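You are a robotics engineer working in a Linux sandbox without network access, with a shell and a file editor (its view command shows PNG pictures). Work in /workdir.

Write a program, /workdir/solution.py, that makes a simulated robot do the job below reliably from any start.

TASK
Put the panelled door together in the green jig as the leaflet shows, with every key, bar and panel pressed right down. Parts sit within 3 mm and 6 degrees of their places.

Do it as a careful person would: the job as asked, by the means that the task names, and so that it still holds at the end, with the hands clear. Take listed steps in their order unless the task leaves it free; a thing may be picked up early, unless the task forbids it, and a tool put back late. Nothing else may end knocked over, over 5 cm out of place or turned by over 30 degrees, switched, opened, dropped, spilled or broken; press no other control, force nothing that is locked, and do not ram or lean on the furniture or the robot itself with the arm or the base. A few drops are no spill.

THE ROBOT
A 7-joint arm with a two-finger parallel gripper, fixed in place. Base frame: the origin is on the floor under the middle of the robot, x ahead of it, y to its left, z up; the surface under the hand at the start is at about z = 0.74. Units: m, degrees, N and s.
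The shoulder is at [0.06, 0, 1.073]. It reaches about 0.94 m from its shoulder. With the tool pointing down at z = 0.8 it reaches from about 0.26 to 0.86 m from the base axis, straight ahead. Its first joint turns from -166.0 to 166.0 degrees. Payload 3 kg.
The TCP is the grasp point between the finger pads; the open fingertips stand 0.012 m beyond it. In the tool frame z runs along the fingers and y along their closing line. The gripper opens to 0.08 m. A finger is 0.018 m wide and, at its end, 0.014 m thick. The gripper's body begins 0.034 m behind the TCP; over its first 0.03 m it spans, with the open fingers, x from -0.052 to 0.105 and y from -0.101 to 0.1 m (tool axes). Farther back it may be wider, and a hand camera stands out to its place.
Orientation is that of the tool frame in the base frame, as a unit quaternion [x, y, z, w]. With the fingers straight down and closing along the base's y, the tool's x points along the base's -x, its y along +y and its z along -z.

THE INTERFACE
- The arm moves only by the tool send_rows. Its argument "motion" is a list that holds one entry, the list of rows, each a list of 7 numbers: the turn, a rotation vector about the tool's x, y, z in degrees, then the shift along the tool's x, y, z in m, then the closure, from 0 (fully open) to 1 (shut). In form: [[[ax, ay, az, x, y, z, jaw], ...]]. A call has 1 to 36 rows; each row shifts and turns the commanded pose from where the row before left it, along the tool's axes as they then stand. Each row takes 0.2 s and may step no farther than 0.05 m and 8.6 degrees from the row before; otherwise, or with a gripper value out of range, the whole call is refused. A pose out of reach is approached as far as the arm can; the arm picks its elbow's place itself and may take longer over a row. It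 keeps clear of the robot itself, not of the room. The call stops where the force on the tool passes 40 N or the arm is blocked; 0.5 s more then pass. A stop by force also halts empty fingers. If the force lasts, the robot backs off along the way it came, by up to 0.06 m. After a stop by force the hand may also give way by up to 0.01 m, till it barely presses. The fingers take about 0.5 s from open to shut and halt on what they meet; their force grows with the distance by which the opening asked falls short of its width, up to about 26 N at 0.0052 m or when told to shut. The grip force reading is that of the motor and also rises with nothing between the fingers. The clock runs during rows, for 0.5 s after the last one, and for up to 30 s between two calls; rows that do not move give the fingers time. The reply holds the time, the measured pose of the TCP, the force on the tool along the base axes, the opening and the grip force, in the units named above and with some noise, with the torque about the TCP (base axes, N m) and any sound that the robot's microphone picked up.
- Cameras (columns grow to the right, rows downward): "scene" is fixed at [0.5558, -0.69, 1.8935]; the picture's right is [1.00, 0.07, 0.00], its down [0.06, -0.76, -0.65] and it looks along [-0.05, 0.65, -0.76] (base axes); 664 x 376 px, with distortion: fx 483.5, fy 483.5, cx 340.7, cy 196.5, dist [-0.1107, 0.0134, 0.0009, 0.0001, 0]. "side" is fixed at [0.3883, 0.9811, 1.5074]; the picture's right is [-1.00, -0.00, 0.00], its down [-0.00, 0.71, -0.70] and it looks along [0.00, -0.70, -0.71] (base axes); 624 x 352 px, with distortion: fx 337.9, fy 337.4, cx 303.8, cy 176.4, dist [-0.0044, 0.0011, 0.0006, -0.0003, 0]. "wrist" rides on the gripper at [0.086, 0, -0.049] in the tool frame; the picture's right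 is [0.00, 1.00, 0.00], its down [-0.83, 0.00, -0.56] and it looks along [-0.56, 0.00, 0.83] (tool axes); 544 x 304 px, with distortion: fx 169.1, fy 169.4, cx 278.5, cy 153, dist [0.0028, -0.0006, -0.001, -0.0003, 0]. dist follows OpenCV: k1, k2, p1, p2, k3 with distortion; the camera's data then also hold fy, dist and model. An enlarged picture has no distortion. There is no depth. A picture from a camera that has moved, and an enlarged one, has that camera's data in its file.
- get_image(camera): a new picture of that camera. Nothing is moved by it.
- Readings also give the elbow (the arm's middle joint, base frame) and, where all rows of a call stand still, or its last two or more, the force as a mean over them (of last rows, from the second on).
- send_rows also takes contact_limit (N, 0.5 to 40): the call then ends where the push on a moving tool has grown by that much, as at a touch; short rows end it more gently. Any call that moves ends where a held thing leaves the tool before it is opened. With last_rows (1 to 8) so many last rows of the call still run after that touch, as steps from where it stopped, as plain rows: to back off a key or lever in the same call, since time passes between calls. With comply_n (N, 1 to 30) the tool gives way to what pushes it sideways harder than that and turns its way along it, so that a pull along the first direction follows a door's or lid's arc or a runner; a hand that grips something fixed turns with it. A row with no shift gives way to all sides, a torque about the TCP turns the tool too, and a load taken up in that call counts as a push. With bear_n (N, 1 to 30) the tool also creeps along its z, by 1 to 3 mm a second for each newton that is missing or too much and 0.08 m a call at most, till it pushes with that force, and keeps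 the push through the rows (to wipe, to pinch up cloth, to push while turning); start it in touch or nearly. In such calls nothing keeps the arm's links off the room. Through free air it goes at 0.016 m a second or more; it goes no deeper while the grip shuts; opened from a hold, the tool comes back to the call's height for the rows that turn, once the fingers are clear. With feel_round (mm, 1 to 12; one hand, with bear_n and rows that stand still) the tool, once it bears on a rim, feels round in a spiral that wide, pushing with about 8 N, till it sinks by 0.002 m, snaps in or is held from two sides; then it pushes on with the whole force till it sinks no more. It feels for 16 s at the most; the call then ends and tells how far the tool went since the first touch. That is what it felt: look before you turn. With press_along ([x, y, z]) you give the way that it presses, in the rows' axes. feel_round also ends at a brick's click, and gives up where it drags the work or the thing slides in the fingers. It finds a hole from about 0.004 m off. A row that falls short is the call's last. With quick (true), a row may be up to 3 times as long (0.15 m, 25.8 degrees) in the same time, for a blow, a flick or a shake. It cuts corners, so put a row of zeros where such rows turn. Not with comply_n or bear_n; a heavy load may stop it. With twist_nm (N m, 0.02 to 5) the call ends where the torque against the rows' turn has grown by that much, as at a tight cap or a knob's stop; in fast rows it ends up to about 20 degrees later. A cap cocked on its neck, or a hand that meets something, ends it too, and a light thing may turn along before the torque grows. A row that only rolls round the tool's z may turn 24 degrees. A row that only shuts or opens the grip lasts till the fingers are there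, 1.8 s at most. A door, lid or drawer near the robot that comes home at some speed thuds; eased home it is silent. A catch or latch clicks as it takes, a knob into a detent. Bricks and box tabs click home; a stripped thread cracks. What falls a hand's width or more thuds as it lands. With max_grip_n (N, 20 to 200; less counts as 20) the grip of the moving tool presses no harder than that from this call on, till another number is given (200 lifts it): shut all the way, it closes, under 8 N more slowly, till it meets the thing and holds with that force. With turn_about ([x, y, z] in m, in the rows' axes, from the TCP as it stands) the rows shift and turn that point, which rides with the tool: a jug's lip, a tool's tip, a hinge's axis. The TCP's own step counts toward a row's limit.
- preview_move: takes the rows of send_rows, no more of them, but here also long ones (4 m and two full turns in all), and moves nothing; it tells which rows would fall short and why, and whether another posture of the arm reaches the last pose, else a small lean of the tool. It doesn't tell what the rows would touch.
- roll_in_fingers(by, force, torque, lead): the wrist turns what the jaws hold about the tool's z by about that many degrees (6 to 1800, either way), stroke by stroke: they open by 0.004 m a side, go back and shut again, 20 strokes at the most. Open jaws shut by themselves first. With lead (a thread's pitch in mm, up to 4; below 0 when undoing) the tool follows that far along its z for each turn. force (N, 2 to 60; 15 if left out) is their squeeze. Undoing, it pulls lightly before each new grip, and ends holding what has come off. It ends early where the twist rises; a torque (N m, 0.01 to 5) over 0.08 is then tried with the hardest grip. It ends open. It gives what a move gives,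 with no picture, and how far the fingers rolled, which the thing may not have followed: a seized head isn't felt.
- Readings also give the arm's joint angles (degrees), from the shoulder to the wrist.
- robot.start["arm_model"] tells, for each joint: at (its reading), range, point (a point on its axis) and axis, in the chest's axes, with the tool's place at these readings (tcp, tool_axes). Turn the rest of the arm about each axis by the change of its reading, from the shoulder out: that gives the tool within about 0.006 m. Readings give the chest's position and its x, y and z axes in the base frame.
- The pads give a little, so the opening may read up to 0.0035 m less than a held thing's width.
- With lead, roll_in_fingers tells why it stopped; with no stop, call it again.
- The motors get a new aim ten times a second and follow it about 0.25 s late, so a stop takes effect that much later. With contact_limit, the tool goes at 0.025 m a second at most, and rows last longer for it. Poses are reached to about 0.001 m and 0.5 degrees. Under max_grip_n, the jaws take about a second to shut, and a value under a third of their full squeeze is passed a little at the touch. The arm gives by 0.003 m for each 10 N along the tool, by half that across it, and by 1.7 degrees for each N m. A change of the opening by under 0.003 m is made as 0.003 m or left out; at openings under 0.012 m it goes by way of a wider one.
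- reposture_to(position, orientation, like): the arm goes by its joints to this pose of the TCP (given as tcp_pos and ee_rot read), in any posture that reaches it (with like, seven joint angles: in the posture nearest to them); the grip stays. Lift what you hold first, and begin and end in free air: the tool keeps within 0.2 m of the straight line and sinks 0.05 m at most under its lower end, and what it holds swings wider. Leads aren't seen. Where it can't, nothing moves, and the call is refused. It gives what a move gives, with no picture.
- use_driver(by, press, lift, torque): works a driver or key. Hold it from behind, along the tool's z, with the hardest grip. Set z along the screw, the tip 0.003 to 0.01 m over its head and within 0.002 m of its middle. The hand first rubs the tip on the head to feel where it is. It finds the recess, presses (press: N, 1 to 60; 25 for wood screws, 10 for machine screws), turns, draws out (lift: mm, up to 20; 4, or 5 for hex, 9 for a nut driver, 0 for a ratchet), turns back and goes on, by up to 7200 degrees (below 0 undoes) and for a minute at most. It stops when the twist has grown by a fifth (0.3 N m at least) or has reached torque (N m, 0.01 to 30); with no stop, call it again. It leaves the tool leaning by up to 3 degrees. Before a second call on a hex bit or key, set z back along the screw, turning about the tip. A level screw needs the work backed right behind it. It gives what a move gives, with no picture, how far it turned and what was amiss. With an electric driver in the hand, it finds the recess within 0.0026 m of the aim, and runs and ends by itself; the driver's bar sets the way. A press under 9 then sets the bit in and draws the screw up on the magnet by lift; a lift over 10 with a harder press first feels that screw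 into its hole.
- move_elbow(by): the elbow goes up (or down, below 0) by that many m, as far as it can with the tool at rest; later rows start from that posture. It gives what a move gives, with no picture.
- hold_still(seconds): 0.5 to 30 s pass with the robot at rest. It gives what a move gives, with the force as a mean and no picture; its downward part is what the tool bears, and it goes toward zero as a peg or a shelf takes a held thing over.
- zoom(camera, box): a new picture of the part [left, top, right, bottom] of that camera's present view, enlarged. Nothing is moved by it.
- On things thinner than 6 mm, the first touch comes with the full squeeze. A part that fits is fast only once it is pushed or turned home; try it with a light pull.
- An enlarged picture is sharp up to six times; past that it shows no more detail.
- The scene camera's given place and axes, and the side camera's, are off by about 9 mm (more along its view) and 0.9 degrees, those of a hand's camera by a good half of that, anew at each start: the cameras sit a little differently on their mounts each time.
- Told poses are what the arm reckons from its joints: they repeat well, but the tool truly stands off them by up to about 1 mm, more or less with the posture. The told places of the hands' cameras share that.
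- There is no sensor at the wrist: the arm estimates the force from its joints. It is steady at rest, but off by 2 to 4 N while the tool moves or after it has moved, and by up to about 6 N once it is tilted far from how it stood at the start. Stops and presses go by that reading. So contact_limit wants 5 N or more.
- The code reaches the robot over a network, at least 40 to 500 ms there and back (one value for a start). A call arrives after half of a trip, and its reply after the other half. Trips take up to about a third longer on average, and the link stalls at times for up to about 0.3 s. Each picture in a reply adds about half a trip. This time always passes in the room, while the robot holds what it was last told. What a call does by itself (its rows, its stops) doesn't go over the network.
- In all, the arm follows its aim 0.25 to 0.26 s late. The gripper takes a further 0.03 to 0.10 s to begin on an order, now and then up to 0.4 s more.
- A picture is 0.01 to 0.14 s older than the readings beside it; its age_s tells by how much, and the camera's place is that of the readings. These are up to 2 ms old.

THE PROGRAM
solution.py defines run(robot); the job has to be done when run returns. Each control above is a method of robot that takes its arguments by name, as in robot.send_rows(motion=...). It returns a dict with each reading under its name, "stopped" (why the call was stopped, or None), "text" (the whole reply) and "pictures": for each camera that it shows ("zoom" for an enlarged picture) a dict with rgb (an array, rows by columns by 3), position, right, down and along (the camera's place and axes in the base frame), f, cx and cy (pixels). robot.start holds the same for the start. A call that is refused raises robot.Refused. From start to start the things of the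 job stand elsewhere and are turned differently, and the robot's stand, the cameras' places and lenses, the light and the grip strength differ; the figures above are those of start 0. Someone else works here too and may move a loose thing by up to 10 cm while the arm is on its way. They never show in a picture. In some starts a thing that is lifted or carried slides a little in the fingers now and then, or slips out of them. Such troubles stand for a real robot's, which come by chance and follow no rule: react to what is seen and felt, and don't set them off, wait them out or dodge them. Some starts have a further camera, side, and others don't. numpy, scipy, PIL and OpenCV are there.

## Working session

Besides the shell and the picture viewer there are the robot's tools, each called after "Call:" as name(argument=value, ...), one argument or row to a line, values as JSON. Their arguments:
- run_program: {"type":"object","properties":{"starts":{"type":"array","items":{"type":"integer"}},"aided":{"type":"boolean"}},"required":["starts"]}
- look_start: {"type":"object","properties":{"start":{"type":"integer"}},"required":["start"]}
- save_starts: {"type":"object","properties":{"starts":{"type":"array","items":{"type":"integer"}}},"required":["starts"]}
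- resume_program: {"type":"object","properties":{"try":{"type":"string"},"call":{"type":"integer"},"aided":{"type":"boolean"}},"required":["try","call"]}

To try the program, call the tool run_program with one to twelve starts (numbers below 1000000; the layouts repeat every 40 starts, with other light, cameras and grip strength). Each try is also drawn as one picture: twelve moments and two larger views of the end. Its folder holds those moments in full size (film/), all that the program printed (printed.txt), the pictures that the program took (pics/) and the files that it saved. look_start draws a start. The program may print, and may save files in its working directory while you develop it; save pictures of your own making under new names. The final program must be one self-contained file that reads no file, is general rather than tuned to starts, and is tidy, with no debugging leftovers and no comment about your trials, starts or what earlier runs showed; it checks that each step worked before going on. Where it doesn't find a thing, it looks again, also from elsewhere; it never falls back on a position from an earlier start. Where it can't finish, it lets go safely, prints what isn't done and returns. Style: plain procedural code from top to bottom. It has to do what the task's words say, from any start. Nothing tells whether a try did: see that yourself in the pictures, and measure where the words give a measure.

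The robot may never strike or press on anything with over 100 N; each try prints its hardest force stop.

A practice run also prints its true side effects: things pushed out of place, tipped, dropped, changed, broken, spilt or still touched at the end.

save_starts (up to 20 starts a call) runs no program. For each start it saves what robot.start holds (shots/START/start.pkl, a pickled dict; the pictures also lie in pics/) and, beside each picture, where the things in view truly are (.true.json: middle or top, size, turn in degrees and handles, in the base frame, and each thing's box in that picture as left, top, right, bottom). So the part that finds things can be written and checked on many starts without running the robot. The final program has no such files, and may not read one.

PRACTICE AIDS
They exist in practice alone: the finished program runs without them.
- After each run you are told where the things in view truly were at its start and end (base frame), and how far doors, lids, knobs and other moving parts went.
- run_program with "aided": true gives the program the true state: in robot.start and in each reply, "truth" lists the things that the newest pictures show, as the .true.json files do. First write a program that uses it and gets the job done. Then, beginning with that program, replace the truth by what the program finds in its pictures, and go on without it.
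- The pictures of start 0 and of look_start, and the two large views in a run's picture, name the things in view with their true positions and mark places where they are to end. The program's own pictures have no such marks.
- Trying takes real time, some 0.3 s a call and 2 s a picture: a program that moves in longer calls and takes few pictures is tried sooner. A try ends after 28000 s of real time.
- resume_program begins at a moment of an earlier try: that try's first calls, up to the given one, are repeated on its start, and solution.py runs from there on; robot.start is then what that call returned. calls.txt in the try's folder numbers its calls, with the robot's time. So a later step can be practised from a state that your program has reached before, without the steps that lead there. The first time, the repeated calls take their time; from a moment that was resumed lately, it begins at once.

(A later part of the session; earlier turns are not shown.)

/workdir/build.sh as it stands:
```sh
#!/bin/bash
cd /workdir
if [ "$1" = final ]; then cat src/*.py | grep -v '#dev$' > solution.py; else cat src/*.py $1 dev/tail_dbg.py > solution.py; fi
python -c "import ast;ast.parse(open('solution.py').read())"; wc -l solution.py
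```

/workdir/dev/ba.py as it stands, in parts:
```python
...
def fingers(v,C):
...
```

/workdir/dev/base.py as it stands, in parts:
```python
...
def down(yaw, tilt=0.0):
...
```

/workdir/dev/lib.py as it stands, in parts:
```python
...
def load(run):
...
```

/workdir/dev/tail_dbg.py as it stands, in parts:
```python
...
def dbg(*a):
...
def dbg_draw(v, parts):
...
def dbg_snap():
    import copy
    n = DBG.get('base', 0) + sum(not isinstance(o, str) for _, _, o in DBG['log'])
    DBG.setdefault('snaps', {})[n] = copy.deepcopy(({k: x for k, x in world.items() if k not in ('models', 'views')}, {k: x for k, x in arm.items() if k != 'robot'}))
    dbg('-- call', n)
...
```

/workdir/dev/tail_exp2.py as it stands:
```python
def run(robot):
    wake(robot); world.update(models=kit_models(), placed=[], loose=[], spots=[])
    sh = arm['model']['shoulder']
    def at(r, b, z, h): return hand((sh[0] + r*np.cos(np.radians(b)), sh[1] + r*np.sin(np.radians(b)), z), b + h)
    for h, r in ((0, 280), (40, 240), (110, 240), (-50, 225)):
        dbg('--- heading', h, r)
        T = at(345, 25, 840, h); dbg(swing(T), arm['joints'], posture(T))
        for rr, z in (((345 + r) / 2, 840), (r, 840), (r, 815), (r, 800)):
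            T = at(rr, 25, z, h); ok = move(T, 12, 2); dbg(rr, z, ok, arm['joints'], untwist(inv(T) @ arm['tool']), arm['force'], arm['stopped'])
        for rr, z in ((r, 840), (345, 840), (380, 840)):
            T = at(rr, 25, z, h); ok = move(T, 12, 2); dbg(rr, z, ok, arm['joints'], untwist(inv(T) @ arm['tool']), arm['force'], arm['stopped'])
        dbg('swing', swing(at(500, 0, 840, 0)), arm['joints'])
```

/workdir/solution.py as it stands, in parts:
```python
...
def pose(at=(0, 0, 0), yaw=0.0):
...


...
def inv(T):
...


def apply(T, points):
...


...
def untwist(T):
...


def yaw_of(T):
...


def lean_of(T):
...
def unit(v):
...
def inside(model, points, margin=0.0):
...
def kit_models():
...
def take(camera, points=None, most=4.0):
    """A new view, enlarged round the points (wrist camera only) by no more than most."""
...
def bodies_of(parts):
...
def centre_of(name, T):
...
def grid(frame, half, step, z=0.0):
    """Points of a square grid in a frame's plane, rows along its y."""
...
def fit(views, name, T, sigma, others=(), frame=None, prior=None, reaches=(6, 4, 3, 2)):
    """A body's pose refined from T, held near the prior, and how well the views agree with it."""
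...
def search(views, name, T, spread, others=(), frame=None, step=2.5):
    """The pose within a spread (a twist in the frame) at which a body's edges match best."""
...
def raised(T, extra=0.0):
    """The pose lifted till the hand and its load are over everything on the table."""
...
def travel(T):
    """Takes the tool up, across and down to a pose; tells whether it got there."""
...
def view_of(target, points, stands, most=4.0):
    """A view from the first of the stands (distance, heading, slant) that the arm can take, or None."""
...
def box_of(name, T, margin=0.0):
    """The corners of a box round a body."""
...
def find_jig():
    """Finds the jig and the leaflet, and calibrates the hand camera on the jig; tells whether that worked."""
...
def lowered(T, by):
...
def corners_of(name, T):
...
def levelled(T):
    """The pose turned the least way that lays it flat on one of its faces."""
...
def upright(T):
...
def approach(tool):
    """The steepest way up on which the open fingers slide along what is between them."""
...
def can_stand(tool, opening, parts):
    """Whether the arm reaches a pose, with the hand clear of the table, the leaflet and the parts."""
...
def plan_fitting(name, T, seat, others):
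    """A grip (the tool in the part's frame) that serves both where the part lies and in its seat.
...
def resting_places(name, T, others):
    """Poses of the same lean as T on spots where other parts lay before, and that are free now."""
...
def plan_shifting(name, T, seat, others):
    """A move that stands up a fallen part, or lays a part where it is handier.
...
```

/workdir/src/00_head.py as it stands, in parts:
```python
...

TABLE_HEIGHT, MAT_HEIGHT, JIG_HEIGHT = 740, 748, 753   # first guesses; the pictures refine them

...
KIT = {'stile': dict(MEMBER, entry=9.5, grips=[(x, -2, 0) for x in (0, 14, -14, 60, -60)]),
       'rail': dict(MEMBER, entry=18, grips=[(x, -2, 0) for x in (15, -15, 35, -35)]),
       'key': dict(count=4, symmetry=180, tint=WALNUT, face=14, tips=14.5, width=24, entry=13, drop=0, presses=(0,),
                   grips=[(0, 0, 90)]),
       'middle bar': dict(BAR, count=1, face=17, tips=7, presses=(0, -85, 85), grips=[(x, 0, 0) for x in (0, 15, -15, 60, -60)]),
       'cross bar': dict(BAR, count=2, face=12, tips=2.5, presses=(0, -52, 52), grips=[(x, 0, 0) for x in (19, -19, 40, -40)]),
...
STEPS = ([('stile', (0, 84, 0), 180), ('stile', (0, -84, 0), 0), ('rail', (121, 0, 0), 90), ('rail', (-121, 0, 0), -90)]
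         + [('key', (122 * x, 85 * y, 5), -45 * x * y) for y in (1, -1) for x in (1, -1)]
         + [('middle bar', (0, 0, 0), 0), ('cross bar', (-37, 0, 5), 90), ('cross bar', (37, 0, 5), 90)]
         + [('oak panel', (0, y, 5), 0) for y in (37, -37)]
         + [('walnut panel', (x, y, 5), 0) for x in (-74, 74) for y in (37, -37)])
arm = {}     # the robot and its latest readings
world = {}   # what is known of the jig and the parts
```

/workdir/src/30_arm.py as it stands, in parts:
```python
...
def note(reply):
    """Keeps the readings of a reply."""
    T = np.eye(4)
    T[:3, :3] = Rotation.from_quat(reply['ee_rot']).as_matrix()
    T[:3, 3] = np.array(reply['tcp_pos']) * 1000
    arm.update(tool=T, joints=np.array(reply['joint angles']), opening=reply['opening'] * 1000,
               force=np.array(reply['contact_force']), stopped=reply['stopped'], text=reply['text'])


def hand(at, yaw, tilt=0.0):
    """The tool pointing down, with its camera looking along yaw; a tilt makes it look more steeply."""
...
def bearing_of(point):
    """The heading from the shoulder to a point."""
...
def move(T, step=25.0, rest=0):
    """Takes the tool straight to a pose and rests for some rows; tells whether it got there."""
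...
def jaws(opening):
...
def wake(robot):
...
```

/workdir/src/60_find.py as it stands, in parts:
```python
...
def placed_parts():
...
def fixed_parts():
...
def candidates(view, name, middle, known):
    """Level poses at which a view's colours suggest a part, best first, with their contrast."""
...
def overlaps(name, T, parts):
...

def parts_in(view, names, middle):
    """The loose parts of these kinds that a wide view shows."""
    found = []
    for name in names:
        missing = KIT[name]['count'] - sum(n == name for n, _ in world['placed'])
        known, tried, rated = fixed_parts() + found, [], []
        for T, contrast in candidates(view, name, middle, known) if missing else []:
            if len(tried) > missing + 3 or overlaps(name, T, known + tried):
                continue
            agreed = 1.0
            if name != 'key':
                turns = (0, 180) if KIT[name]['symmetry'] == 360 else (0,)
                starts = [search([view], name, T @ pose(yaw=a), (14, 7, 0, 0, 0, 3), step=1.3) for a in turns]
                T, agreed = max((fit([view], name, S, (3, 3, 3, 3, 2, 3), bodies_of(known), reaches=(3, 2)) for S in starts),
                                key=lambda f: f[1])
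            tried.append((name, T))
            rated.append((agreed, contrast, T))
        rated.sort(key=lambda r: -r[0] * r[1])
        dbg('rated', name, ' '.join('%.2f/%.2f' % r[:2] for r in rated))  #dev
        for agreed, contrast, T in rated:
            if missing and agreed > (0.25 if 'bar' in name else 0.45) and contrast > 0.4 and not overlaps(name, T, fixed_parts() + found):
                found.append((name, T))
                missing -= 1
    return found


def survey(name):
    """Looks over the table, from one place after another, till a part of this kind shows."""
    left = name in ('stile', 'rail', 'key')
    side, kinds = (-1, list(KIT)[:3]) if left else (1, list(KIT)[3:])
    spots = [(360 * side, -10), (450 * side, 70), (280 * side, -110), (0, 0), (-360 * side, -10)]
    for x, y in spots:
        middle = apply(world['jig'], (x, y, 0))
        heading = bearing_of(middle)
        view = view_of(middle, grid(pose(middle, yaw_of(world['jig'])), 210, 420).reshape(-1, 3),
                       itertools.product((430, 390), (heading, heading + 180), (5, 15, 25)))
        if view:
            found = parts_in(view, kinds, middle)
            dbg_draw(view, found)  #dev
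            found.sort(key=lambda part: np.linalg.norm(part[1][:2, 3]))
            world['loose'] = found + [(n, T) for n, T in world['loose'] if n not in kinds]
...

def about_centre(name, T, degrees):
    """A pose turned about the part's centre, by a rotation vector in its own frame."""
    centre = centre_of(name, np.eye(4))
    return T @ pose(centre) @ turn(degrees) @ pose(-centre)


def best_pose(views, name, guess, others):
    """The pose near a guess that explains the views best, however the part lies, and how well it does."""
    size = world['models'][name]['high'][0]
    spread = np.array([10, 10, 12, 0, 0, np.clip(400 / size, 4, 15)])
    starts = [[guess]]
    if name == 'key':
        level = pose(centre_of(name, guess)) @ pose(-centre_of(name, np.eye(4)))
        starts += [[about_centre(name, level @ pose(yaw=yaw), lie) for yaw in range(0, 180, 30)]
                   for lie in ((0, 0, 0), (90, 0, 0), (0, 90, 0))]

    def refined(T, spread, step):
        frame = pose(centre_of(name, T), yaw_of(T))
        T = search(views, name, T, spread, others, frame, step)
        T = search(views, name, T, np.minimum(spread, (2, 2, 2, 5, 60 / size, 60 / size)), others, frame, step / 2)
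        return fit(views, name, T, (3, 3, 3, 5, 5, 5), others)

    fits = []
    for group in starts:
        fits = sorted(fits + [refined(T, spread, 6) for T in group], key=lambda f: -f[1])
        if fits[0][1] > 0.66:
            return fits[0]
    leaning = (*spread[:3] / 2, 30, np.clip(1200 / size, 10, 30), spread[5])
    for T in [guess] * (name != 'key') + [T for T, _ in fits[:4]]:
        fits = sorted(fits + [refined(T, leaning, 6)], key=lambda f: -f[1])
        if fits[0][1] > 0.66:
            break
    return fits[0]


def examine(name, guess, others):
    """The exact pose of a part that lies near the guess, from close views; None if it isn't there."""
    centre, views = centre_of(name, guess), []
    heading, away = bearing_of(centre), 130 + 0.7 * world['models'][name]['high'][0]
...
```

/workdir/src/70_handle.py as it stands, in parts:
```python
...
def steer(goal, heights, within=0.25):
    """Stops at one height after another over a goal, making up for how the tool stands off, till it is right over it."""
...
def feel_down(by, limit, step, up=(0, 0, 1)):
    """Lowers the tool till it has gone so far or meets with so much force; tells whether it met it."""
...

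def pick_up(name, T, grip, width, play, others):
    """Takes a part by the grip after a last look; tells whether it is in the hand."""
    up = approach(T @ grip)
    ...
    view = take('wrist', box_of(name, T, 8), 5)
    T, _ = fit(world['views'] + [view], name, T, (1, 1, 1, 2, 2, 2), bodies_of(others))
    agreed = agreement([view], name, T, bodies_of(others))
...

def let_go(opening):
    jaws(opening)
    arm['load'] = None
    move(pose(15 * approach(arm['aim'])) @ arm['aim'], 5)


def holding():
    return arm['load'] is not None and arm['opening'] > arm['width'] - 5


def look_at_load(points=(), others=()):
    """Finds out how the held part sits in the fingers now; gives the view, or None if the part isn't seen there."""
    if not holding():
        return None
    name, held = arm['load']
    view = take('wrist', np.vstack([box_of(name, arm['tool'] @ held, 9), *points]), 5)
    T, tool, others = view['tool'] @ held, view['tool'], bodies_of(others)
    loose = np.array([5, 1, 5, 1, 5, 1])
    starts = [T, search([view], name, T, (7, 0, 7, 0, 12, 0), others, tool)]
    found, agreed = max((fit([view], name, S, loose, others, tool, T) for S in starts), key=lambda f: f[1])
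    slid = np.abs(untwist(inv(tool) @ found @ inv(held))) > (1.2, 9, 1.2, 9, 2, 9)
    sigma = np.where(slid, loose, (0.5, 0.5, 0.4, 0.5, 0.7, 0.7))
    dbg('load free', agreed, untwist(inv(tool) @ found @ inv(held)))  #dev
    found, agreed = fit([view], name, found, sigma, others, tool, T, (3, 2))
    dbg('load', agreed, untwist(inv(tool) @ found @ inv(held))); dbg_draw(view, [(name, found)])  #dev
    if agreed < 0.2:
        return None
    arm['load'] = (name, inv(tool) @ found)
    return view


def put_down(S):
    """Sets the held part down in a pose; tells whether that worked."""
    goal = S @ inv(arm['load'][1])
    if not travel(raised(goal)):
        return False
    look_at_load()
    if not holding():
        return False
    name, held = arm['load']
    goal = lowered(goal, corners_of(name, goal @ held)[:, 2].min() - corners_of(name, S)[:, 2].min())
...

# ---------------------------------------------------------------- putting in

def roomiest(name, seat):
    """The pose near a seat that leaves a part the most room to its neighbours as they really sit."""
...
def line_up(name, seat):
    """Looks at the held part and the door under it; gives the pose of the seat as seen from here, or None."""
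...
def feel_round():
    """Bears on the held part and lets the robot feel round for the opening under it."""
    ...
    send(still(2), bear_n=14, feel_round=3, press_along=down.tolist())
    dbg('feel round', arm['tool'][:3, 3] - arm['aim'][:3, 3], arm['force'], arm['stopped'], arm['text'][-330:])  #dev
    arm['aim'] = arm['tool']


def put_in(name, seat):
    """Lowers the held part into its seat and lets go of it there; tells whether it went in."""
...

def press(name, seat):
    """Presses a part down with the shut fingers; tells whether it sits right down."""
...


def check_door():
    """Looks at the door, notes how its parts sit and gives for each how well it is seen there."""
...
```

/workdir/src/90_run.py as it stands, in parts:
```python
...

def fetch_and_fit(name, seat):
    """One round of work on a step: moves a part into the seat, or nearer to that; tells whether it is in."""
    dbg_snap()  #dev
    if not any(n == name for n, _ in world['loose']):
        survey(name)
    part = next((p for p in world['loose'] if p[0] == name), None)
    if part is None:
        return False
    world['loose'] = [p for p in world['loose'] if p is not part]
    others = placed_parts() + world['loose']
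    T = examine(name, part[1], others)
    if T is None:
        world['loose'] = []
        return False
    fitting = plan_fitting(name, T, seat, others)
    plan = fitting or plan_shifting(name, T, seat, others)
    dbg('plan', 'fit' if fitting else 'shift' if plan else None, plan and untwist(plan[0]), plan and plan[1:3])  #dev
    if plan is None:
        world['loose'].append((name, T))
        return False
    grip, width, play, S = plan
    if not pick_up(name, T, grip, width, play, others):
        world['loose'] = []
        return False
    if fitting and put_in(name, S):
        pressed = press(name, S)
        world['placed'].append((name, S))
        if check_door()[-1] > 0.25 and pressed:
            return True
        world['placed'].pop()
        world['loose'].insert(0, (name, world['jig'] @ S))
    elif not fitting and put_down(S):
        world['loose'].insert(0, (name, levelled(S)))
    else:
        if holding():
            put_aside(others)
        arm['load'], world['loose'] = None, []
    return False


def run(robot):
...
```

```bash
cd /workdir && python - <<'E'
import re
def sub(f,a,b):
    s=open(f).read(); assert s.count(a)==1,(f,a,s.count(a)); open(f,'w').write(s.replace(a,b))
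def between(f,a,b,new):
    s=open(f).read(); i=s.index(a); j=s.index(b,i) if b else len(s); open(f,'w').write(s[:i]+new+s[j:])

sub('src/00_head.py',"740, 748, 753   #","740, 748, 754   #")
sub('src/30_arm.py',"""stopped=reply['stopped'], text=reply['text'])
""","""stopped=reply['stopped'])
    arm['text'] = reply['text']  #dev
    if arm['load'] and arm['opening'] < arm['width'] - 5:
        dbg('LOST', arm['load'][0], (inv(world['jig']) @ arm['tool'] @ arm['load'][1])[:3, 3])  #dev
        unload()


def unload():
    \"\"\"Notes where the held part has left the fingers.\"\"\"
    arm['left'], arm['load'] = arm['tool'] @ arm['load'][1], None
""")

between('src/60_find.py','def parts_in','def about_centre','''def parts_in(view, names, middle):
    """The loose parts of these kinds that a wide view shows."""
    found = []
    for name in names:
        missing = KIT[name]['count'] - sum(n == name for n, _ in world['placed'])
        known, tried, rated = fixed_parts() + found, [(n, T) for n, T in world['absent'] if n == name], []
        for T, contrast in candidates(view, name, middle, known) if missing else []:
            if len(rated) > missing + 3 or overlaps(name, T, known + tried):
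                continue
            agreed = 1.0
            if name != 'key':
                turns = (0, 180) if KIT[name]['symmetry'] == 360 else (0,)
                starts = [search([view], name, T @ pose(yaw=a), (14, 7, 0, 0, 0, 3), step=1.3) for a in turns]
                T, agreed = max((fit([view], name, S, (3, 3, 3, 3, 2, 3), bodies_of(known), reaches=(3, 2)) for S in starts),
                                key=lambda f: f[1])
            tried.append((name, T))
            rated.append((agreed, contrast, T))
        rated.sort(key=lambda r: -r[0] * r[1])
        if rated: dbg('rated', name, ' '.join('%.2f/%.2f' % r[:2] for r in rated))  #dev
        for agreed, contrast, T in rated:
            if missing and agreed > (0.25 if 'bar' in name else 0.45) and contrast > 0.4 and not overlaps(name, T, fixed_parts() + found):
                found.append((name, T))
                missing -= 1
    return found


def survey(name, near=None):
    """Looks over the table, from one place after another, till a part of this kind shows; first round a point, if given."""
    left = name in ('stile', 'rail', 'key')
    side, kinds = (-1, list(KIT)[:3]) if left else (1, list(KIT)[3:])
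    spots = [(360 * side, -10), (450 * side, 70), (280 * side, -110), (0, 0), (-360 * side, -10)]
    for middle in [near] * (near is not None) + [apply(world['jig'], (x, y, 0)) for x, y in spots]:
        heading = bearing_of(middle)
        view = view_of(middle, grid(pose(middle, yaw_of(world['jig'])), 210, 420).reshape(-1, 3),
                       itertools.product((430, 390), (heading, heading + 180), (5, 15, 25, 35)))
        if view:
            found = parts_in(view, kinds, middle)
            dbg_draw(view, found)  #dev
            found.sort(key=lambda part: np.linalg.norm(part[1][:2, 3] - (0 if near is None else near[:2])))
            world['loose'] = found + [(n, T) for n, T in world['loose'] if n not in kinds]
            if any(n == name for n, _ in found):
                return
    world['absent'] = []


def settled(name, T):
    """Where a part that is let go in this pose comes to rest, unless it topples."""
    points, below = world['models'][name]['points'], bodies_of(placed_parts())
    while apply(T, points)[:, 2].min() > MAT_HEIGHT + 1 and not any(
            inside(model, apply(inv(S) @ T, points), -1).any() for model, S in below):
        T = lowered(T, 2)
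    return T


''')
sub('src/60_find.py',"spread = np.array([10, 10, 12, 0, 0,","spread = np.array([14, 14, 16, 0, 0,")
between('src/60_find.py','def examine',None,'''def close_views(name, T, turns):
    """Views of a part from near by, from headings that are turned so far off the arm's own."""
    centre = centre_of(name, T)
    away = 130 + 0.7 * world['models'][name]['high'][0]
    views = [view_of(centre, box_of(name, T, 24),
                     itertools.product((away, away + 40), bearing_of(centre) + turned * np.array([1, 4, 2.5, 0]), (25, 12, 35)))
             for turned in turns]
    return [view for view in views if view]


def examine(name, guess, others):
    """The exact pose of a part that lies near the guess, and the views that show it; None if it isn't there."""
    for turns in ((-35, 35), (50, -20)):
        views = close_views(name, guess, turns)
        if not views:
            return None
        T, agreed = best_pose(views, name, guess, bodies_of(others))
        agreed *= corners_of(name, T)[:, 2].min() > TABLE_HEIGHT - 4
        dbg('examine', name, T[:3, 3], lean_of(T), agreed, 'moved', np.linalg.norm(centre_of(name, T) - centre_of(name, guess)))  #dev
        for view in views: dbg_draw(view, [(name, T)])  #dev
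        if agreed < 0.33 or agreed > 0.6 and np.linalg.norm(centre_of(name, T) - centre_of(name, guess)) < 8:
            break
        guess = T
    if name == 'key' and world['spots'] and not upright(T):
        # A key's two ends look alike; one that has toppled off the mat lies with its top outward.
        outward = unit(centre_of(name, T) - np.mean(world['spots'], 0))
        T = T if T[:3, 2] @ (outward + (0, 0, 2)) > 0 else about_centre(name, T, (180, 0, 0))
    return (T, views) if agreed > 0.45 else None


def locate(name):
    """Finds a loose part of a kind and takes it off the list; gives its exact pose and close views of it, or None."""
    near = None
    for _ in range(4):
        if not any(n == name for n, _ in world['loose']):
            survey(name, near)
        part = next((p for p in world['loose'] if p[0] == name), None)
        if part is None:
            return None
        world['loose'] = [p for p in world['loose'] if p is not part]
        found = examine(*part, placed_parts() + world['loose'])
        if found:
            return found
        world['absent'] += [part] * (near is not None)
        near, world['loose'] = np.r_[part[1][:2, 3], MAT_HEIGHT], []
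    return None
''')

f='src/70_handle.py'
sub(f,'def pick_up(name, T, grip, width, play, others):\n    """Takes a part by the grip after a last look; tells whether it is in the hand."""',
      'def pick_up(name, T, views, grip, width, play, others):\n    """Takes a part by the grip after a last look; tells whether it is in the hand."""')
sub(f,"fit(world['views'] + [view]","fit(views + [view]")
between(f,'def let_go','# ---------------------------------------------------------------- putting in','''def let_go(opening):
    if arm['load']:
        unload()
    jaws(opening)
    move(pose(15 * approach(arm['aim'])) @ arm['aim'], 5)


def look_at_load(points=(), others=()):
    """Finds out how the held part sits in the fingers now; gives the view, or None if the part isn't seen there."""
    if not arm['load']:
        return None
    name, held = arm['load']
    view = take('wrist', np.vstack([box_of(name, arm['tool'] @ held, 9), *points]), 5)
    T, tool, others = view['tool'] @ held, view['tool'], bodies_of(others)
    fits = []
    for spread, sigma in (((0, 0, 0, 0, 0, 0), (0.5, 0.5, 0.4, 0.5, 0.7, 0.7)), ((0, 0, 9, 0, 12, 0), (0.5, 0.5, 5, 0.5, 5, 0.7)),
                          ((7, 0, 9, 0, 12, 0), (5, 1, 5, 1, 5, 1))):
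        fits.append(fit([view], name, search([view], name, T, spread, others, tool), sigma, others, tool, T))
    found, agreed = next(f for f in fits if f[1] > max(f[1] for f in fits) - 0.07)
    dbg('load', np.array([f[1] for f in fits]), untwist(inv(tool) @ found @ inv(held))); dbg_draw(view, [(name, found)])  #dev
    if agreed < 0.2:
        return None
    arm['load'] = (name, inv(tool) @ found)
    return view


def put_down(S):
    """Sets the held part down in a pose, by feel."""
    goal = S @ inv(arm['load'][1])
    if travel(raised(goal)):
        look_at_load()
        name, held = arm['load']
        goal = lowered(goal, corners_of(name, goal @ held)[:, 2].min() - corners_of(name, S)[:, 2].min())
        if not feel_down(arm['aim'][2, 3] - goal[2, 3] - 5, 8, 5):
            feel_down(6.5, 6, 1.2)
        let_go(arm['width'] + 14)


def put_aside(others):
    """Frees the hand: the held part goes to a free spot, or else straight down."""
    name, held = arm['load']
    for S in resting_places(name, levelled(arm['tool'] @ held), others):
        if can_stand(S @ inv(held), arm['width'] + 14, others):
            put_down(S)
            break
    if arm['load']:
        feel_down(120, 7, 2.5)
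        let_go(arm['width'] + 8)


''')
sub(f,"arm['force'], arm['stopped'], arm['text'][-330:])","arm['force'], arm['stopped'])")
between(f,'def put_in','def press','''def lower_in(name, goal):
    """Takes the tool from just over a seat down towards its goal, feeling round if the part stands on the rim."""
    kit = KIT[name]
    # A rail starts a little outward, so that it slides down between the mitres.
    outward = pose(-1.3 * (goal @ arm['load'][1])[:3, 1] * (name == 'rail'))
    if not steer(lowered(outward @ goal, -kit['entry']), (4.5, 3, 2, 3, 2)):
        return
    if name == 'rail' and not feel_down(arm['tool'][2, 3] - goal[2, 3] - 12.5, 8, 1.5):
        steer(goal, (12, 11.5, 11))
    if arm['load']:
        feel_down(arm['tool'][2, 3] - goal[2, 3] - (kit['drop'] or -1.5), 20, 1.5)
    if arm['load'] and -3 < arm['tool'][2, 3] - goal[2, 3] - kit['entry'] < 1.5:
        feel_round()
    dbg('left', arm['tool'][2, 3] - goal[2, 3], untwist(inv(goal) @ arm['tool']))  #dev


def put_in(name, seat):
    """Lowers the held part into its seat and lets go of it there; tells whether it went in."""
    kit, seat = KIT[name], roomiest(name, seat)
    target = world['jig'] @ seat
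    if not travel(raised(target @ inv(arm['load'][1]))) or not look_at_load():
        return False
    for _ in range(3):
        if not arm['load'] or not move(lowered(target @ inv(arm['load'][1]), -kit['entry'] - 6), 5, 2):
            return False
        target = line_up(name, seat)
        if target is None:
            return False
        lower_in(name, target @ inv(arm['load'][1]))
        view = look_at_load(box_of(name, target, 5), placed_parts())
        if not arm['load']:
            return False
        off = box_of(name, (view or arm)['tool'] @ arm['load'][1]) - box_of(name, target)
        dbg('off', np.abs(off).max(0))  #dev
        if off[:, 2].max() < kit['entry'] - 3.5 and np.abs(off[::2, :2]).max() < 2.5:
            let_go(kit['width'] + 6)
            return True
        move(lowered(arm['aim'], -kit['entry'] - 4), 4)
    return False


''')
between('src/90_run.py','def fetch_and_fit',None,'''def fetch_and_fit(name, seat):
    """One round of work on a step: moves a part into the seat, or nearer to that; tells whether it is in."""
    dbg_snap()  #dev
    found = locate(name)
    if found is None:
        return False
    (T, views), others = found, placed_parts() + world['loose']
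    S = min((seat @ pose(yaw=yaw) for yaw in range(0, 360, KIT[name]['symmetry'])),
            key=lambda S: np.abs(box_of(name, T) - box_of(name, world['jig'] @ S)).max())
    off = box_of(name, T) - box_of(name, world['jig'] @ S)
    if not (np.abs(off[::2, :2]).max() < 2 and off[:, 2].max() < 6 and press(name, S)):
        fitting = plan_fitting(name, T, seat, others)
        plan = fitting or plan_shifting(name, T, seat, others)
        dbg('plan', 'fit' if fitting else 'shift' if plan else None, plan and untwist(plan[0]), plan and plan[1:3])  #dev
        if plan is None:
            world['loose'].append((name, T))
            return False
        grip, width, play, S = plan
        if not pick_up(name, T, views, grip, width, play, others):
            world['loose'].insert(0, (name, T))
            return False
        if not fitting:
            put_down(S)
        if not (fitting and put_in(name, S) and press(name, S)):
            if arm['load']:
                put_aside(others)
            world['loose'].insert(0, (name, settled(name, levelled(arm['left']))))
            return False
    world['placed'].append((name, S))
    check_door()
    return True


def run(robot):
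    wake(robot)
    world.update(models=kit_models(), placed=[], loose=[], absent=[], spots=[])
    if not find_jig():
        print('Not done: the jig was not found.')
        return
    assemble()


def assemble():
    for name, at, yaw in STEPS[len(world['placed']):]:
        dbg('=====', name, at)  #dev
        if not any(fetch_and_fit(name, pose(at, yaw)) for _ in range(8)):
            print('Not done:', name)
            break
    move(raised(arm['aim'], 60))
''')
E
sed -i "s/k not in ('models', 'views')/k != 'models'/g" dev/tail_dbg.py; grep -n "holding\|world\['views'\]" src/*.py; ./build.sh; python -m pyflakes solution.py 2>/dev/null | head
```

```text
1413 solution.py
```

```bash
cd /workdir && python - <<'E'
def sub(f,a,b):
    s=open(f).read(); assert s.count(a)==1,(f,a,s.count(a)); open(f,'w').write(s.replace(a,b))
sub('src/70_handle.py',"    if travel(raised(goal)):\n        look_at_load()","    if travel(raised(goal)) and arm['load']:\n        look_at_load()")
sub('src/90_run.py',"""            world['loose'].insert(0, (name, T))
            return False
        if not fitting:""","""            survey(name, T[:3, 3])
            return False
        if not fitting:""")
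E
./build.sh; cat > /tmp/q.py <<'E'
exec(open('/workdir/dev/lib.py').read())
D=load('015')
import time
for n in (50,51,64,65,36,37,79,81,98):
    v=D['views'][n]; name,T=[p for k,p in D['draws'] if k==n][0][0]; tool=v['tool']
    t0=time.process_time(); out=[]
    for spread, sigma in (((0, 0, 0, 0, 0, 0), (0.5, 0.5, 0.4, 0.5, 0.7, 0.7)), ((0, 0, 9, 0, 12, 0), (0.5, 0.5, 5, 0.5, 5, 0.7)),((7, 0, 9, 0, 12, 0), (5, 1, 5, 1, 5, 1))):
        F,a=fit([v], name, search([v], name, T, spread, [], tool), sigma, [], tool, T); out.append('%.2f %s'%(a,untwist(inv(tool)@F@inv(T)@tool)[[0,2,4]]))
    print(n,name,out,'%.1fs'%(time.process_time()-t0))
E
OMP_NUM_THREADS=1 timeout 200 python /tmp/q.py
```

```text
1413 solution.py
50 key ['0.31 [ 0.18 -0.02  0.32]', '0.38 [0.08 0.04 1.92]', '0.67 [ 2.3  -1.3   0.27]'] 0.1s
51 key ['0.32 [ 0.05 -0.03 -0.03]', '0.21 [0.14 6.42 6.03]', '0.50 [1.72 6.88 1.07]'] 0.1s
64 key ['0.69 [ 0.08 -0.02  0.26]', '0.69 [0.03 0.01 0.37]', '0.69 [ 0.07 -0.02  0.33]'] 0.1s
65 key ['0.64 [ 0.09 -0.03  0.28]', '0.63 [ 0.03 -0.    0.48]', '0.63 [ 0.08 -0.03  0.43]'] 0.1s
36 rail ['0.85 [ 0.08 -0.01 -0.03]', '0.85 [ 0.08 -0.03 -0.04]', '0.86 [ 0.13 -0.04 -0.06]'] 0.1s
37 rail ['0.83 [ 0.02 -0.06 -0.04]', '0.84 [ 0.03 -0.11 -0.08]', '0.84 [ 0.04 -0.12 -0.08]'] 0.1s
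79 cross bar ['0.65 [-0.07  0.02  0.11]', '0.67 [-0.1  0.1  0.1]', '0.72 [-1.2   1.72 -0.72]'] 0.1s
81 cross bar ['0.52 [-0.15  0.11  0.01]', '0.54 [-0.16  0.92  0.77]', '0.59 [-7.8   0.71  0.17]'] 0.1s
98 cross bar ['0.92 [ 0.09  0.08 -0.27]', '0.92 [ 0.    0.15 -0.41]', '0.93 [ 0.01  0.15 -0.39]'] 0.1s
```

```bash
cd /workdir && sed -i 's/max(f\[1\] for f in fits) - 0.07/max(f[1] for f in fits) - 0.1/' src/70_handle.py && ./build.sh
```

```text
1413 solution.py
```

Call:
run_program(
  starts=[32,14,8,36,3,23,7,6,11,35,15,18],
)

```text
start 32: the program ran to its end; ended at 1503 s after 610 calls; force stops 1, the hardest at 40 N; side effects: none; picture: runs/017_start32/film.png
truly, at the start (base frame, m): long mitred stile middle [0.436, 0.342, 0.757], turned 3.0 degrees; short mitred rail middle [0.485, 0.208, 0.757], turned 3.0 degrees; short cross bar middle [0.419, -0.35, 0.754], turned 5.0 degrees; long mitred stile middle [0.439, 0.274, 0.757], turned 3.0 degrees; short mitred rail middle [0.489, 0.14, 0.757], turned 3.0 degrees; short cross bar middle [0.423, -0.39, 0.754], turned 5.0 degrees; long middle bar middle [0.435, -0.305, 0.757], turned 5.0 degrees; walnut panel middle [0.333, -0.507, 0.758], turned -85.0 degrees; walnut panel middle [0.483, -0.493, 0.758], turned -85.0 degrees; oak panel middle [0.408, -0.5, 0.758], turned -85.0 degrees; oak panel middle [0.567, -0.411, 0.758], turned -85.0 degrees; walnut panel middle [0.557, -0.486, 0.758], turned -85.0 degrees; walnut panel middle [0.317, -0.436, 0.758], turned -85.0 degrees; butterfly key middle [0.304, 0.192, 0.76], turned -97.0 degrees; butterfly key middle [0.307, 0.136, 0.76], turned -89.0 degrees; butterfly key middle [0.349, 0.195, 0.76], turned -81.0 degrees
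truly, at the end (base frame, m): long mitred stile middle [0.382, -0.087, 0.763], turned -90.0 degrees; short mitred rail middle [0.466, 0.035, 0.767], turned -180.0 degrees; short cross bar middle [0.466, -0.05, 0.768], turned 0.0 degrees; long mitred stile middle [0.55, -0.087, 0.763], turned 90.0 degrees; short mitred rail middle [0.466, -0.208, 0.763], turned 0.0 degrees; short cross bar middle [0.466, -0.124, 0.772], turned 0.0 degrees; long middle bar middle [0.466, -0.087, 0.764], turned 90.0 degrees; walnut panel middle [0.428, -0.013, 0.77], turned -90.0 degrees; walnut panel middle [0.503, -0.162, 0.769], turned -90.0 degrees; oak panel middle [0.503, -0.088, 0.77], turned -90.0 degrees; oak panel middle [0.428, -0.087, 0.77], turned -90.0 degrees; walnut panel middle [0.429, -0.162, 0.769], turned -90.0 degrees; walnut panel middle [0.399, -0.594, 0.75], turned -106.0 degrees; butterfly key middle [0.551, 0.033, 0.777], turned -45.0 degrees; butterfly key middle [0.551, -0.209, 0.771], turned 45.0 degrees; butterfly key middle [0.38, 0.033, 0.777], turned -134.0 degrees
real 3247 s; calls 610 views 142 placed 17

start 14: the program ran to its end; ended at 1387 s after 631 calls; force stops 1, the hardest at 41 N; side effects: none; picture: runs/017_start14/film.png
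truly, at the start (base frame, m): long mitred stile middle [0.451, 0.322, 0.757], turned -2.0 degrees; short mitred rail middle [0.488, 0.184, 0.757], turned -2.0 degrees; short cross bar middle [0.409, -0.41, 0.754], turned 2.0 degrees; long mitred stile middle [0.449, 0.254, 0.757], turned -2.0 degrees; short mitred rail middle [0.486, 0.117, 0.757], turned -2.0 degrees; short cross bar middle [0.41, -0.45, 0.754], turned 2.0 degrees; long middle bar middle [0.427, -0.365, 0.757], turned 2.0 degrees; walnut panel middle [0.313, -0.561, 0.758], turned -88.0 degrees; walnut panel middle [0.463, -0.556, 0.758], turned -88.0 degrees; oak panel middle [0.388, -0.559, 0.758], turned -88.0 degrees; oak panel middle [0.553, -0.479, 0.758], turned -88.0 degrees; walnut panel middle [0.538, -0.554, 0.758], turned -88.0 degrees; walnut panel middle [0.301, -0.489, 0.758], turned -88.0 degrees; butterfly key middle [0.303, 0.215, 0.76], turned -96.0 degrees; butterfly key middle [0.28, 0.138, 0.76], turned -14.0 degrees; butterfly key middle [0.341, 0.207, 0.76], turned -35.0 degrees
truly, at the end (base frame, m): long mitred stile middle [0.382, -0.14, 0.763], turned -90.0 degrees; short mitred rail middle [0.466, -0.261, 0.763], turned 0.0 degrees; short cross bar middle [0.466, -0.103, 0.766], turned 0.0 degrees; long mitred stile middle [0.55, -0.14, 0.763], turned 90.0 degrees; short mitred rail middle [0.466, -0.019, 0.763], turned -180.0 degrees; short cross bar middle [0.466, -0.177, 0.765], turned 0.0 degrees; long middle bar middle [0.466, -0.14, 0.763], turned 90.0 degrees; walnut panel middle [0.429, -0.066, 0.769], turned -90.0 degrees; walnut panel middle [0.503, -0.214, 0.769], turned -90.0 degrees; oak panel middle [0.503, -0.14, 0.769], turned -90.0 degrees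; oak panel middle [0.429, -0.141, 0.769], turned -90.0 degrees; walnut panel middle [0.429, -0.214, 0.769], turned -90.0 degrees; walnut panel middle [0.503, -0.066, 0.769], turned -90.0 degrees; butterfly key middle [0.551, -0.018, 0.771], turned -44.0 degrees; butterfly key middle [0.381, -0.019, 0.771], turned 44.0 degrees; butterfly key middle [0.551, -0.262, 0.771], turned -134.0 degrees
real 2965 s; calls 631 views 146 placed 17

start 8: the simulator could not run this start; take another

start 36: the program did not end by itself; ended at 412 s after 125 calls; force stops 0; side effects: none; picture: runs/017_start36/film.png
truly, at the start (base frame, m): long mitred stile middle [0.446, 0.398, 0.757], turned 0.0 degrees; short mitred rail middle [0.489, 0.262, 0.757], turned 0.0 degrees; short cross bar middle [0.428, -0.287, 0.754], turned -3.0 degrees; long mitred stile middle [0.447, 0.33, 0.757], turned 0.0 degrees; short mitred rail middle [0.49, 0.194, 0.757], turned 0.0 degrees; short cross bar middle [0.426, -0.327, 0.754], turned -3.0 degrees; long middle bar middle [0.451, -0.245, 0.757], turned -3.0 degrees; walnut panel middle [0.32, -0.43, 0.758], turned -93.0 degrees; walnut panel middle [0.47, -0.438, 0.758], turned -93.0 degrees; oak panel middle [0.395, -0.434, 0.758], turned -93.0 degrees; oak panel middle [0.566, -0.369, 0.758], turned -93.0 degrees; walnut panel middle [0.574, -0.461, 0.758], turned 31.0 degrees; walnut panel middle [0.314, -0.357, 0.758], turned -93.0 degrees; butterfly key middle [0.307, 0.255, 0.76], turned -100.0 degrees; butterfly key middle [0.307, 0.199, 0.76], turned -92.0 degrees; butterfly key middle [0.352, 0.255, 0.76], turned -84.0 degrees
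truly, at the end (base frame, m): long mitred stile middle [0.381, -0.04, 0.763], turned -90.0 degrees; short mitred rail middle [0.489, 0.262, 0.757], turned 0.0 degrees; short cross bar middle [0.428, -0.287, 0.754], turned -3.0 degrees; long mitred stile middle [0.549, -0.04, 0.763], turned 90.0 degrees; short mitred rail middle [0.465, -0.161, 0.763], turned 0.0 degrees; short cross bar middle [0.426, -0.327, 0.754], turned -3.0 degrees; long middle bar middle [0.451, -0.245, 0.757], turned -3.0 degrees; walnut panel middle [0.32, -0.43, 0.758], turned -93.0 degrees; walnut panel middle [0.47, -0.438, 0.758], turned -93.0 degrees; oak panel middle [0.395, -0.434, 0.758], turned -93.0 degrees; oak panel middle [0.566, -0.369, 0.758], turned -93.0 degrees; walnut panel middle [0.574, -0.461, 0.758], turned 31.0 degrees; walnut panel middle [0.314, -0.357, 0.758], turned -93.0 degrees; butterfly key middle [0.307, 0.255, 0.76], turned -100.0 degrees; butterfly key middle [0.307, 0.199, 0.76], turned -92.0 degrees; butterfly key middle [0.352, 0.255, 0.76], turned -84.0 degrees

start 3: the program did not end by itself; ended at 90 s after 51 calls; force stops 0; side effects: none; picture: runs/017_start3/film.png
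truly, at the start (base frame, m): long mitred stile middle [0.179, 0.761, 0.757], turned 38.0 degrees; short mitred rail middle [0.295, 0.679, 0.757], turned 38.0 degrees; short cross bar middle [0.656, 0.242, 0.754], turned 44.0 degrees; long mitred stile middle [0.22, 0.707, 0.757], turned 38.0 degrees; short mitred rail middle [0.337, 0.626, 0.757], turned 38.0 degrees; short cross bar middle [0.684, 0.214, 0.754], turned 44.0 degrees; long middle bar middle [0.64, 0.288, 0.757], turned 44.0 degrees; walnut panel middle [0.687, 0.066, 0.758], turned -46.0 degrees; walnut panel middle [0.795, 0.171, 0.758], turned -46.0 degrees; oak panel middle [0.741, 0.118, 0.758], turned -46.0 degrees; oak panel middle [0.81, 0.288, 0.758], turned -46.0 degrees; walnut panel middle [0.896, 0.254, 0.758], turned 107.0 degrees; walnut panel middle [0.63, 0.111, 0.758], turned -46.0 degrees; butterfly key middle [0.138, 0.55, 0.76], turned -90.0 degrees; butterfly key middle [0.189, 0.519, 0.76], turned -54.0 degrees; butterfly key middle [0.19, 0.591, 0.76], turned -46.0 degrees
truly, at the end (base frame, m): long mitred stile middle [0.179, 0.761, 0.757], turned 38.0 degrees; short mitred rail middle [0.295, 0.679, 0.757], turned 38.0 degrees; short cross bar middle [0.656, 0.242, 0.754], turned 44.0 degrees; long mitred stile middle [0.557, 0.502, 0.763], turned 135.0 degrees; short mitred rail middle [0.337, 0.626, 0.757], turned 38.0 degrees; short cross bar middle [0.684, 0.214, 0.754], turned 44.0 degrees; long middle bar middle [0.64, 0.288, 0.757], turned 44.0 degrees; walnut panel middle [0.687, 0.066, 0.758], turned -46.0 degrees; walnut panel middle [0.795, 0.171, 0.758], turned -46.0 degrees; oak panel middle [0.741, 0.118, 0.758], turned -46.0 degrees; oak panel middle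 [0.81, 0.288, 0.758], turned -46.0 degrees; walnut panel middle [0.896, 0.254, 0.758], turned 107.0 degrees; walnut panel middle [0.63, 0.111, 0.758], turned -46.0 degrees; butterfly key middle [0.138, 0.55, 0.76], turned -90.0 degrees; butterfly key middle [0.189, 0.519, 0.76], turned -54.0 degrees; butterfly key middle [0.19, 0.591, 0.76], turned -46.0 degrees

start 23: the program did not end by itself; ended at 57 s after 32 calls; force stops 0; side effects: pd rail1 is still touched; picture: runs/017_start23/film.png
truly, at the start (base frame, m): long mitred stile middle [0.236, 0.536, 0.757], turned 47.0 degrees; short mitred rail middle [0.364, 0.474, 0.757], turned 47.0 degrees; short cross bar middle [0.735, 0.032, 0.754], turned 38.0 degrees; long mitred stile middle [0.286, 0.49, 0.757], turned 47.0 degrees; short mitred rail middle [0.414, 0.428, 0.757], turned 47.0 degrees; short cross bar middle [0.759, 0.001, 0.754], turned 38.0 degrees; long middle bar middle [0.723, 0.079, 0.757], turned 38.0 degrees; walnut panel middle [0.748, -0.146, 0.758], turned -52.0 degrees; walnut panel middle [0.866, -0.053, 0.758], turned -52.0 degrees; oak panel middle [0.807, -0.099, 0.758], turned -52.0 degrees; oak panel middle [0.892, 0.062, 0.758], turned -52.0 degrees; walnut panel middle [0.942, -0.016, 0.758], turned -32.0 degrees; walnut panel middle [0.695, -0.096, 0.758], turned -52.0 degrees; butterfly key middle [0.245, 0.337, 0.76], turned -53.0 degrees; butterfly key middle [0.262, 0.254, 0.747], turned -39.0 degrees; butterfly key middle [0.276, 0.37, 0.76], turned -37.0 degrees
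truly, at the end (base frame, m): long mitred stile middle [0.236, 0.536, 0.757], turned 47.0 degrees; short mitred rail middle [0.364, 0.474, 0.757], turned 47.0 degrees; short cross bar middle [0.735, 0.032, 0.754], turned 38.0 degrees; long mitred stile middle [0.286, 0.49, 0.757], turned 47.0 degrees; short mitred rail middle [0.603, 0.316, 0.803], turned 135.0 degrees; short cross bar middle [0.759, 0.001, 0.754], turned 38.0 degrees; long middle bar middle [0.723, 0.079, 0.757], turned 38.0 degrees; walnut panel middle [0.748, -0.146, 0.758], turned -52.0 degrees; walnut panel middle [0.866, -0.053, 0.758], turned -52.0 degrees; oak panel middle [0.807, -0.099, 0.758], turned -52.0 degrees; oak panel middle [0.892, 0.062, 0.758], turned -52.0 degrees; walnut panel middle [0.942, -0.016, 0.758], turned -32.0 degrees; walnut panel middle [0.695, -0.096, 0.758], turned -52.0 degrees; butterfly key middle [0.245, 0.337, 0.76], turned -53.0 degrees; butterfly key middle [0.262, 0.254, 0.747], turned -39.0 degrees; butterfly key middle [0.276, 0.37, 0.76], turned -37.0 degrees

start 7: the simulator could not run this start; take another

start 6: the program did not end by itself; ended at 1126 s after 454 calls; force stops 0; side effects: pd bar0 is still touched; picture: runs/017_start6/film.png
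truly, at the start (base frame, m): long mitred stile middle [0.216, 0.577, 0.757], turned -137.0 degrees; short mitred rail middle [0.315, 0.458, 0.757], turned 45.0 degrees; short cross bar middle [0.66, 0.025, 0.754], turned 46.0 degrees; long mitred stile middle [0.238, 0.477, 0.757], turned 45.0 degrees; short mitred rail middle [0.363, 0.41, 0.757], turned 45.0 degrees; short cross bar middle [0.689, -0.003, 0.754], turned 46.0 degrees; long middle bar middle [0.642, 0.07, 0.757], turned 46.0 degrees; walnut panel middle [0.696, -0.15, 0.758], turned -44.0 degrees; walnut panel middle [0.801, -0.042, 0.758], turned -44.0 degrees; oak panel middle [0.748, -0.096, 0.758], turned -44.0 degrees; oak panel middle [0.812, 0.075, 0.758], turned -44.0 degrees; walnut panel middle [0.853, 0.011, 0.758], turned -44.0 degrees; walnut panel middle [0.637, -0.106, 0.758], turned -44.0 degrees; butterfly key middle [0.163, 0.281, 0.752], turned 63.0 degrees; butterfly key middle [0.231, 0.286, 0.76], turned -47.0 degrees; butterfly key middle [0.223, 0.357, 0.76], turned -39.0 degrees
truly, at the end (base frame, m): long mitred stile middle [0.44, 0.17, 0.763], turned -45.0 degrees; short mitred rail middle [0.414, 0.316, 0.763], turned -135.0 degrees; short cross bar middle [0.473, 0.257, 0.771], turned 45.0 degrees; long mitred stile middle [0.558, 0.29, 0.763], turned 135.0 degrees; short mitred rail middle [0.585, 0.145, 0.763], turned 45.0 degrees; short cross bar middle [0.689, -0.003, 0.754], turned 46.0 degrees; long middle bar middle [0.499, 0.23, 0.763], turned 135.0 degrees; walnut panel middle [0.696, -0.15, 0.758], turned -44.0 degrees; walnut panel middle [0.801, -0.042, 0.758], turned -44.0 degrees; oak panel middle [0.748, -0.096, 0.758], turned -44.0 degrees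; oak panel middle [0.812, 0.075, 0.758], turned -44.0 degrees; walnut panel middle [0.853, 0.011, 0.758], turned -44.0 degrees; walnut panel middle [0.637, -0.106, 0.758], turned -44.0 degrees; butterfly key middle [0.646, 0.204, 0.771], turned -89.0 degrees; butterfly key middle [0.472, 0.377, 0.772], turned 0.0 degrees; butterfly key middle [0.353, 0.256, 0.771], turned -90.0 degrees

start 11: the program did not end by itself; ended at 127 s after 68 calls; force stops 0; side effects: pd stile0 is still touched; picture: runs/017_start11/film.png
truly, at the start (base frame, m): long mitred stile middle [0.182, 0.553, 0.757], turned -142.0 degrees; short mitred rail middle [0.315, 0.458, 0.757], turned 45.0 degrees; short cross bar middle [0.656, -0.007, 0.754], turned 47.0 degrees; long mitred stile middle [0.237, 0.477, 0.757], turned 45.0 degrees; short mitred rail middle [0.363, 0.41, 0.757], turned 45.0 degrees; short cross bar middle [0.685, -0.034, 0.754], turned 47.0 degrees; long middle bar middle [0.638, 0.038, 0.757], turned 47.0 degrees; walnut panel middle [0.695, -0.181, 0.758], turned -43.0 degrees; walnut panel middle [0.798, -0.072, 0.758], turned -43.0 degrees; oak panel middle [0.746, -0.127, 0.758], turned -43.0 degrees; oak panel middle [0.807, 0.045, 0.758], turned -43.0 degrees; walnut panel middle [0.899, 0.015, 0.758], turned 25.0 degrees; walnut panel middle [0.636, -0.139, 0.758], turned -43.0 degrees; butterfly key middle [0.136, 0.332, 0.752], turned -46.0 degrees; butterfly key middle [0.196, 0.255, 0.747], turned 128.0 degrees; butterfly key middle [0.223, 0.357, 0.76], turned -39.0 degrees
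truly, at the end (base frame, m): long mitred stile middle [0.439, 0.171, 0.775], turned -45.0 degrees; short mitred rail middle [0.315, 0.458, 0.757], turned 45.0 degrees; short cross bar middle [0.656, -0.007, 0.754], turned 47.0 degrees; long mitred stile middle [0.558, 0.289, 0.763], turned 135.0 degrees; short mitred rail middle [0.363, 0.41, 0.757], turned 45.0 degrees; short cross bar middle [0.685, -0.034, 0.754], turned 47.0 degrees; long middle bar middle [0.638, 0.038, 0.757], turned 47.0 degrees; walnut panel middle [0.695, -0.181, 0.758], turned -43.0 degrees; walnut panel middle [0.798, -0.072, 0.758], turned -43.0 degrees; oak panel middle [0.746, -0.127, 0.758], turned -43.0 degrees; oak panel middle [0.807, 0.045, 0.758], turned -43.0 degrees; walnut panel middle [0.899, 0.015, 0.758], turned 25.0 degrees; walnut panel middle [0.636, -0.139, 0.758], turned -43.0 degrees; butterfly key middle [0.136, 0.332, 0.752], turned -46.0 degrees; butterfly key middle [0.196, 0.255, 0.747], turned 128.0 degrees; butterfly key middle [0.223, 0.357, 0.76], turned -39.0 degrees

start 35: the simulator could not run this start; take another

start 15: the simulator could not run this start; take another

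start 18: the simulator could not run this start; take another
```

```bash
cd /workdir; free -m; for s in 36 3 23 6 11 8 7; do echo "== $s"; ls runs/017_start$s 2>/dev/null | tr '\n' ' '; tail -3 runs/017_start$s/printed.txt | cut -c1-200; tail -2 runs/017_start$s/dbg.txt | cut -c1-150; done; dmesg 2>/dev/null | tail -5; du -sh runs; df -h /workdir | tail -1
```

```text
               total        used        free      shared  buff/cache   available
Mem:            3984         353        3462          13         390        3631
Swap:              0           0           0
== 36
calls.txt dbg.txt film film.png pics printed.txt solution.py 119|v31 rated key 1.00/0.50 1.00/0.49 1.00/0.48
123|v33 examine rail [430.03 190.52 740.84] 6.02 0.25 moved 14.46
== 3
calls.txt dbg.txt film film.png pics printed.txt solution.py 48|v16 examine stile [178.17 761.15 747.58] 0.58 0.89 moved 0.79
48|v16 plan fit [   0.   -2.   19. -180.    0.    0.] (36, 10)
== 23
calls.txt dbg.txt film film.png pics printed.txt solution.py 29|v12 feel 15 short 0.34 [-0.7 -1.7  1.6] None
30|v12 grip 35.50 [-0.47 -0.33 -0.44  0.05 -0.11 -0.06] [ 1.1 -1.  -0.3]
== 6
calls.txt dbg.txt film film.png pics printed.txt solution.py 453|v103 feel 17.26 short 5.11 [-3.9 -4.2 12.9] None
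453|v103 left 3.86 [-1.18 -0.33 -3.85  0.2  -0.55  0.07]
== 11
calls.txt dbg.txt film film.png pics printed.txt solution.py 66|v19 steer [-0.1   0.31  0.    0.26]
67|v19 steer [-0.   -0.59  0.    0.26]
== 8
dbg.txt pics printed.txt solution.py 85|v22 feel 25.50 short 14.08 [-4.   0.   8.8] stopped in row 13: the force on the tool
86|v22 press [0.08]
== 7
dbg.txt pics printed.txt solution.py 165|v44 grip 23.00 [ 0.06 -0.17 -0.27 -0.22 -0.14  0.06] [-1.  -2.1  0.4]
165|v44 roomiest [ 0.07 -0.32  0.81]
1.3G	runs
/dev/vda        252G  2.8G   79G   4% /
```

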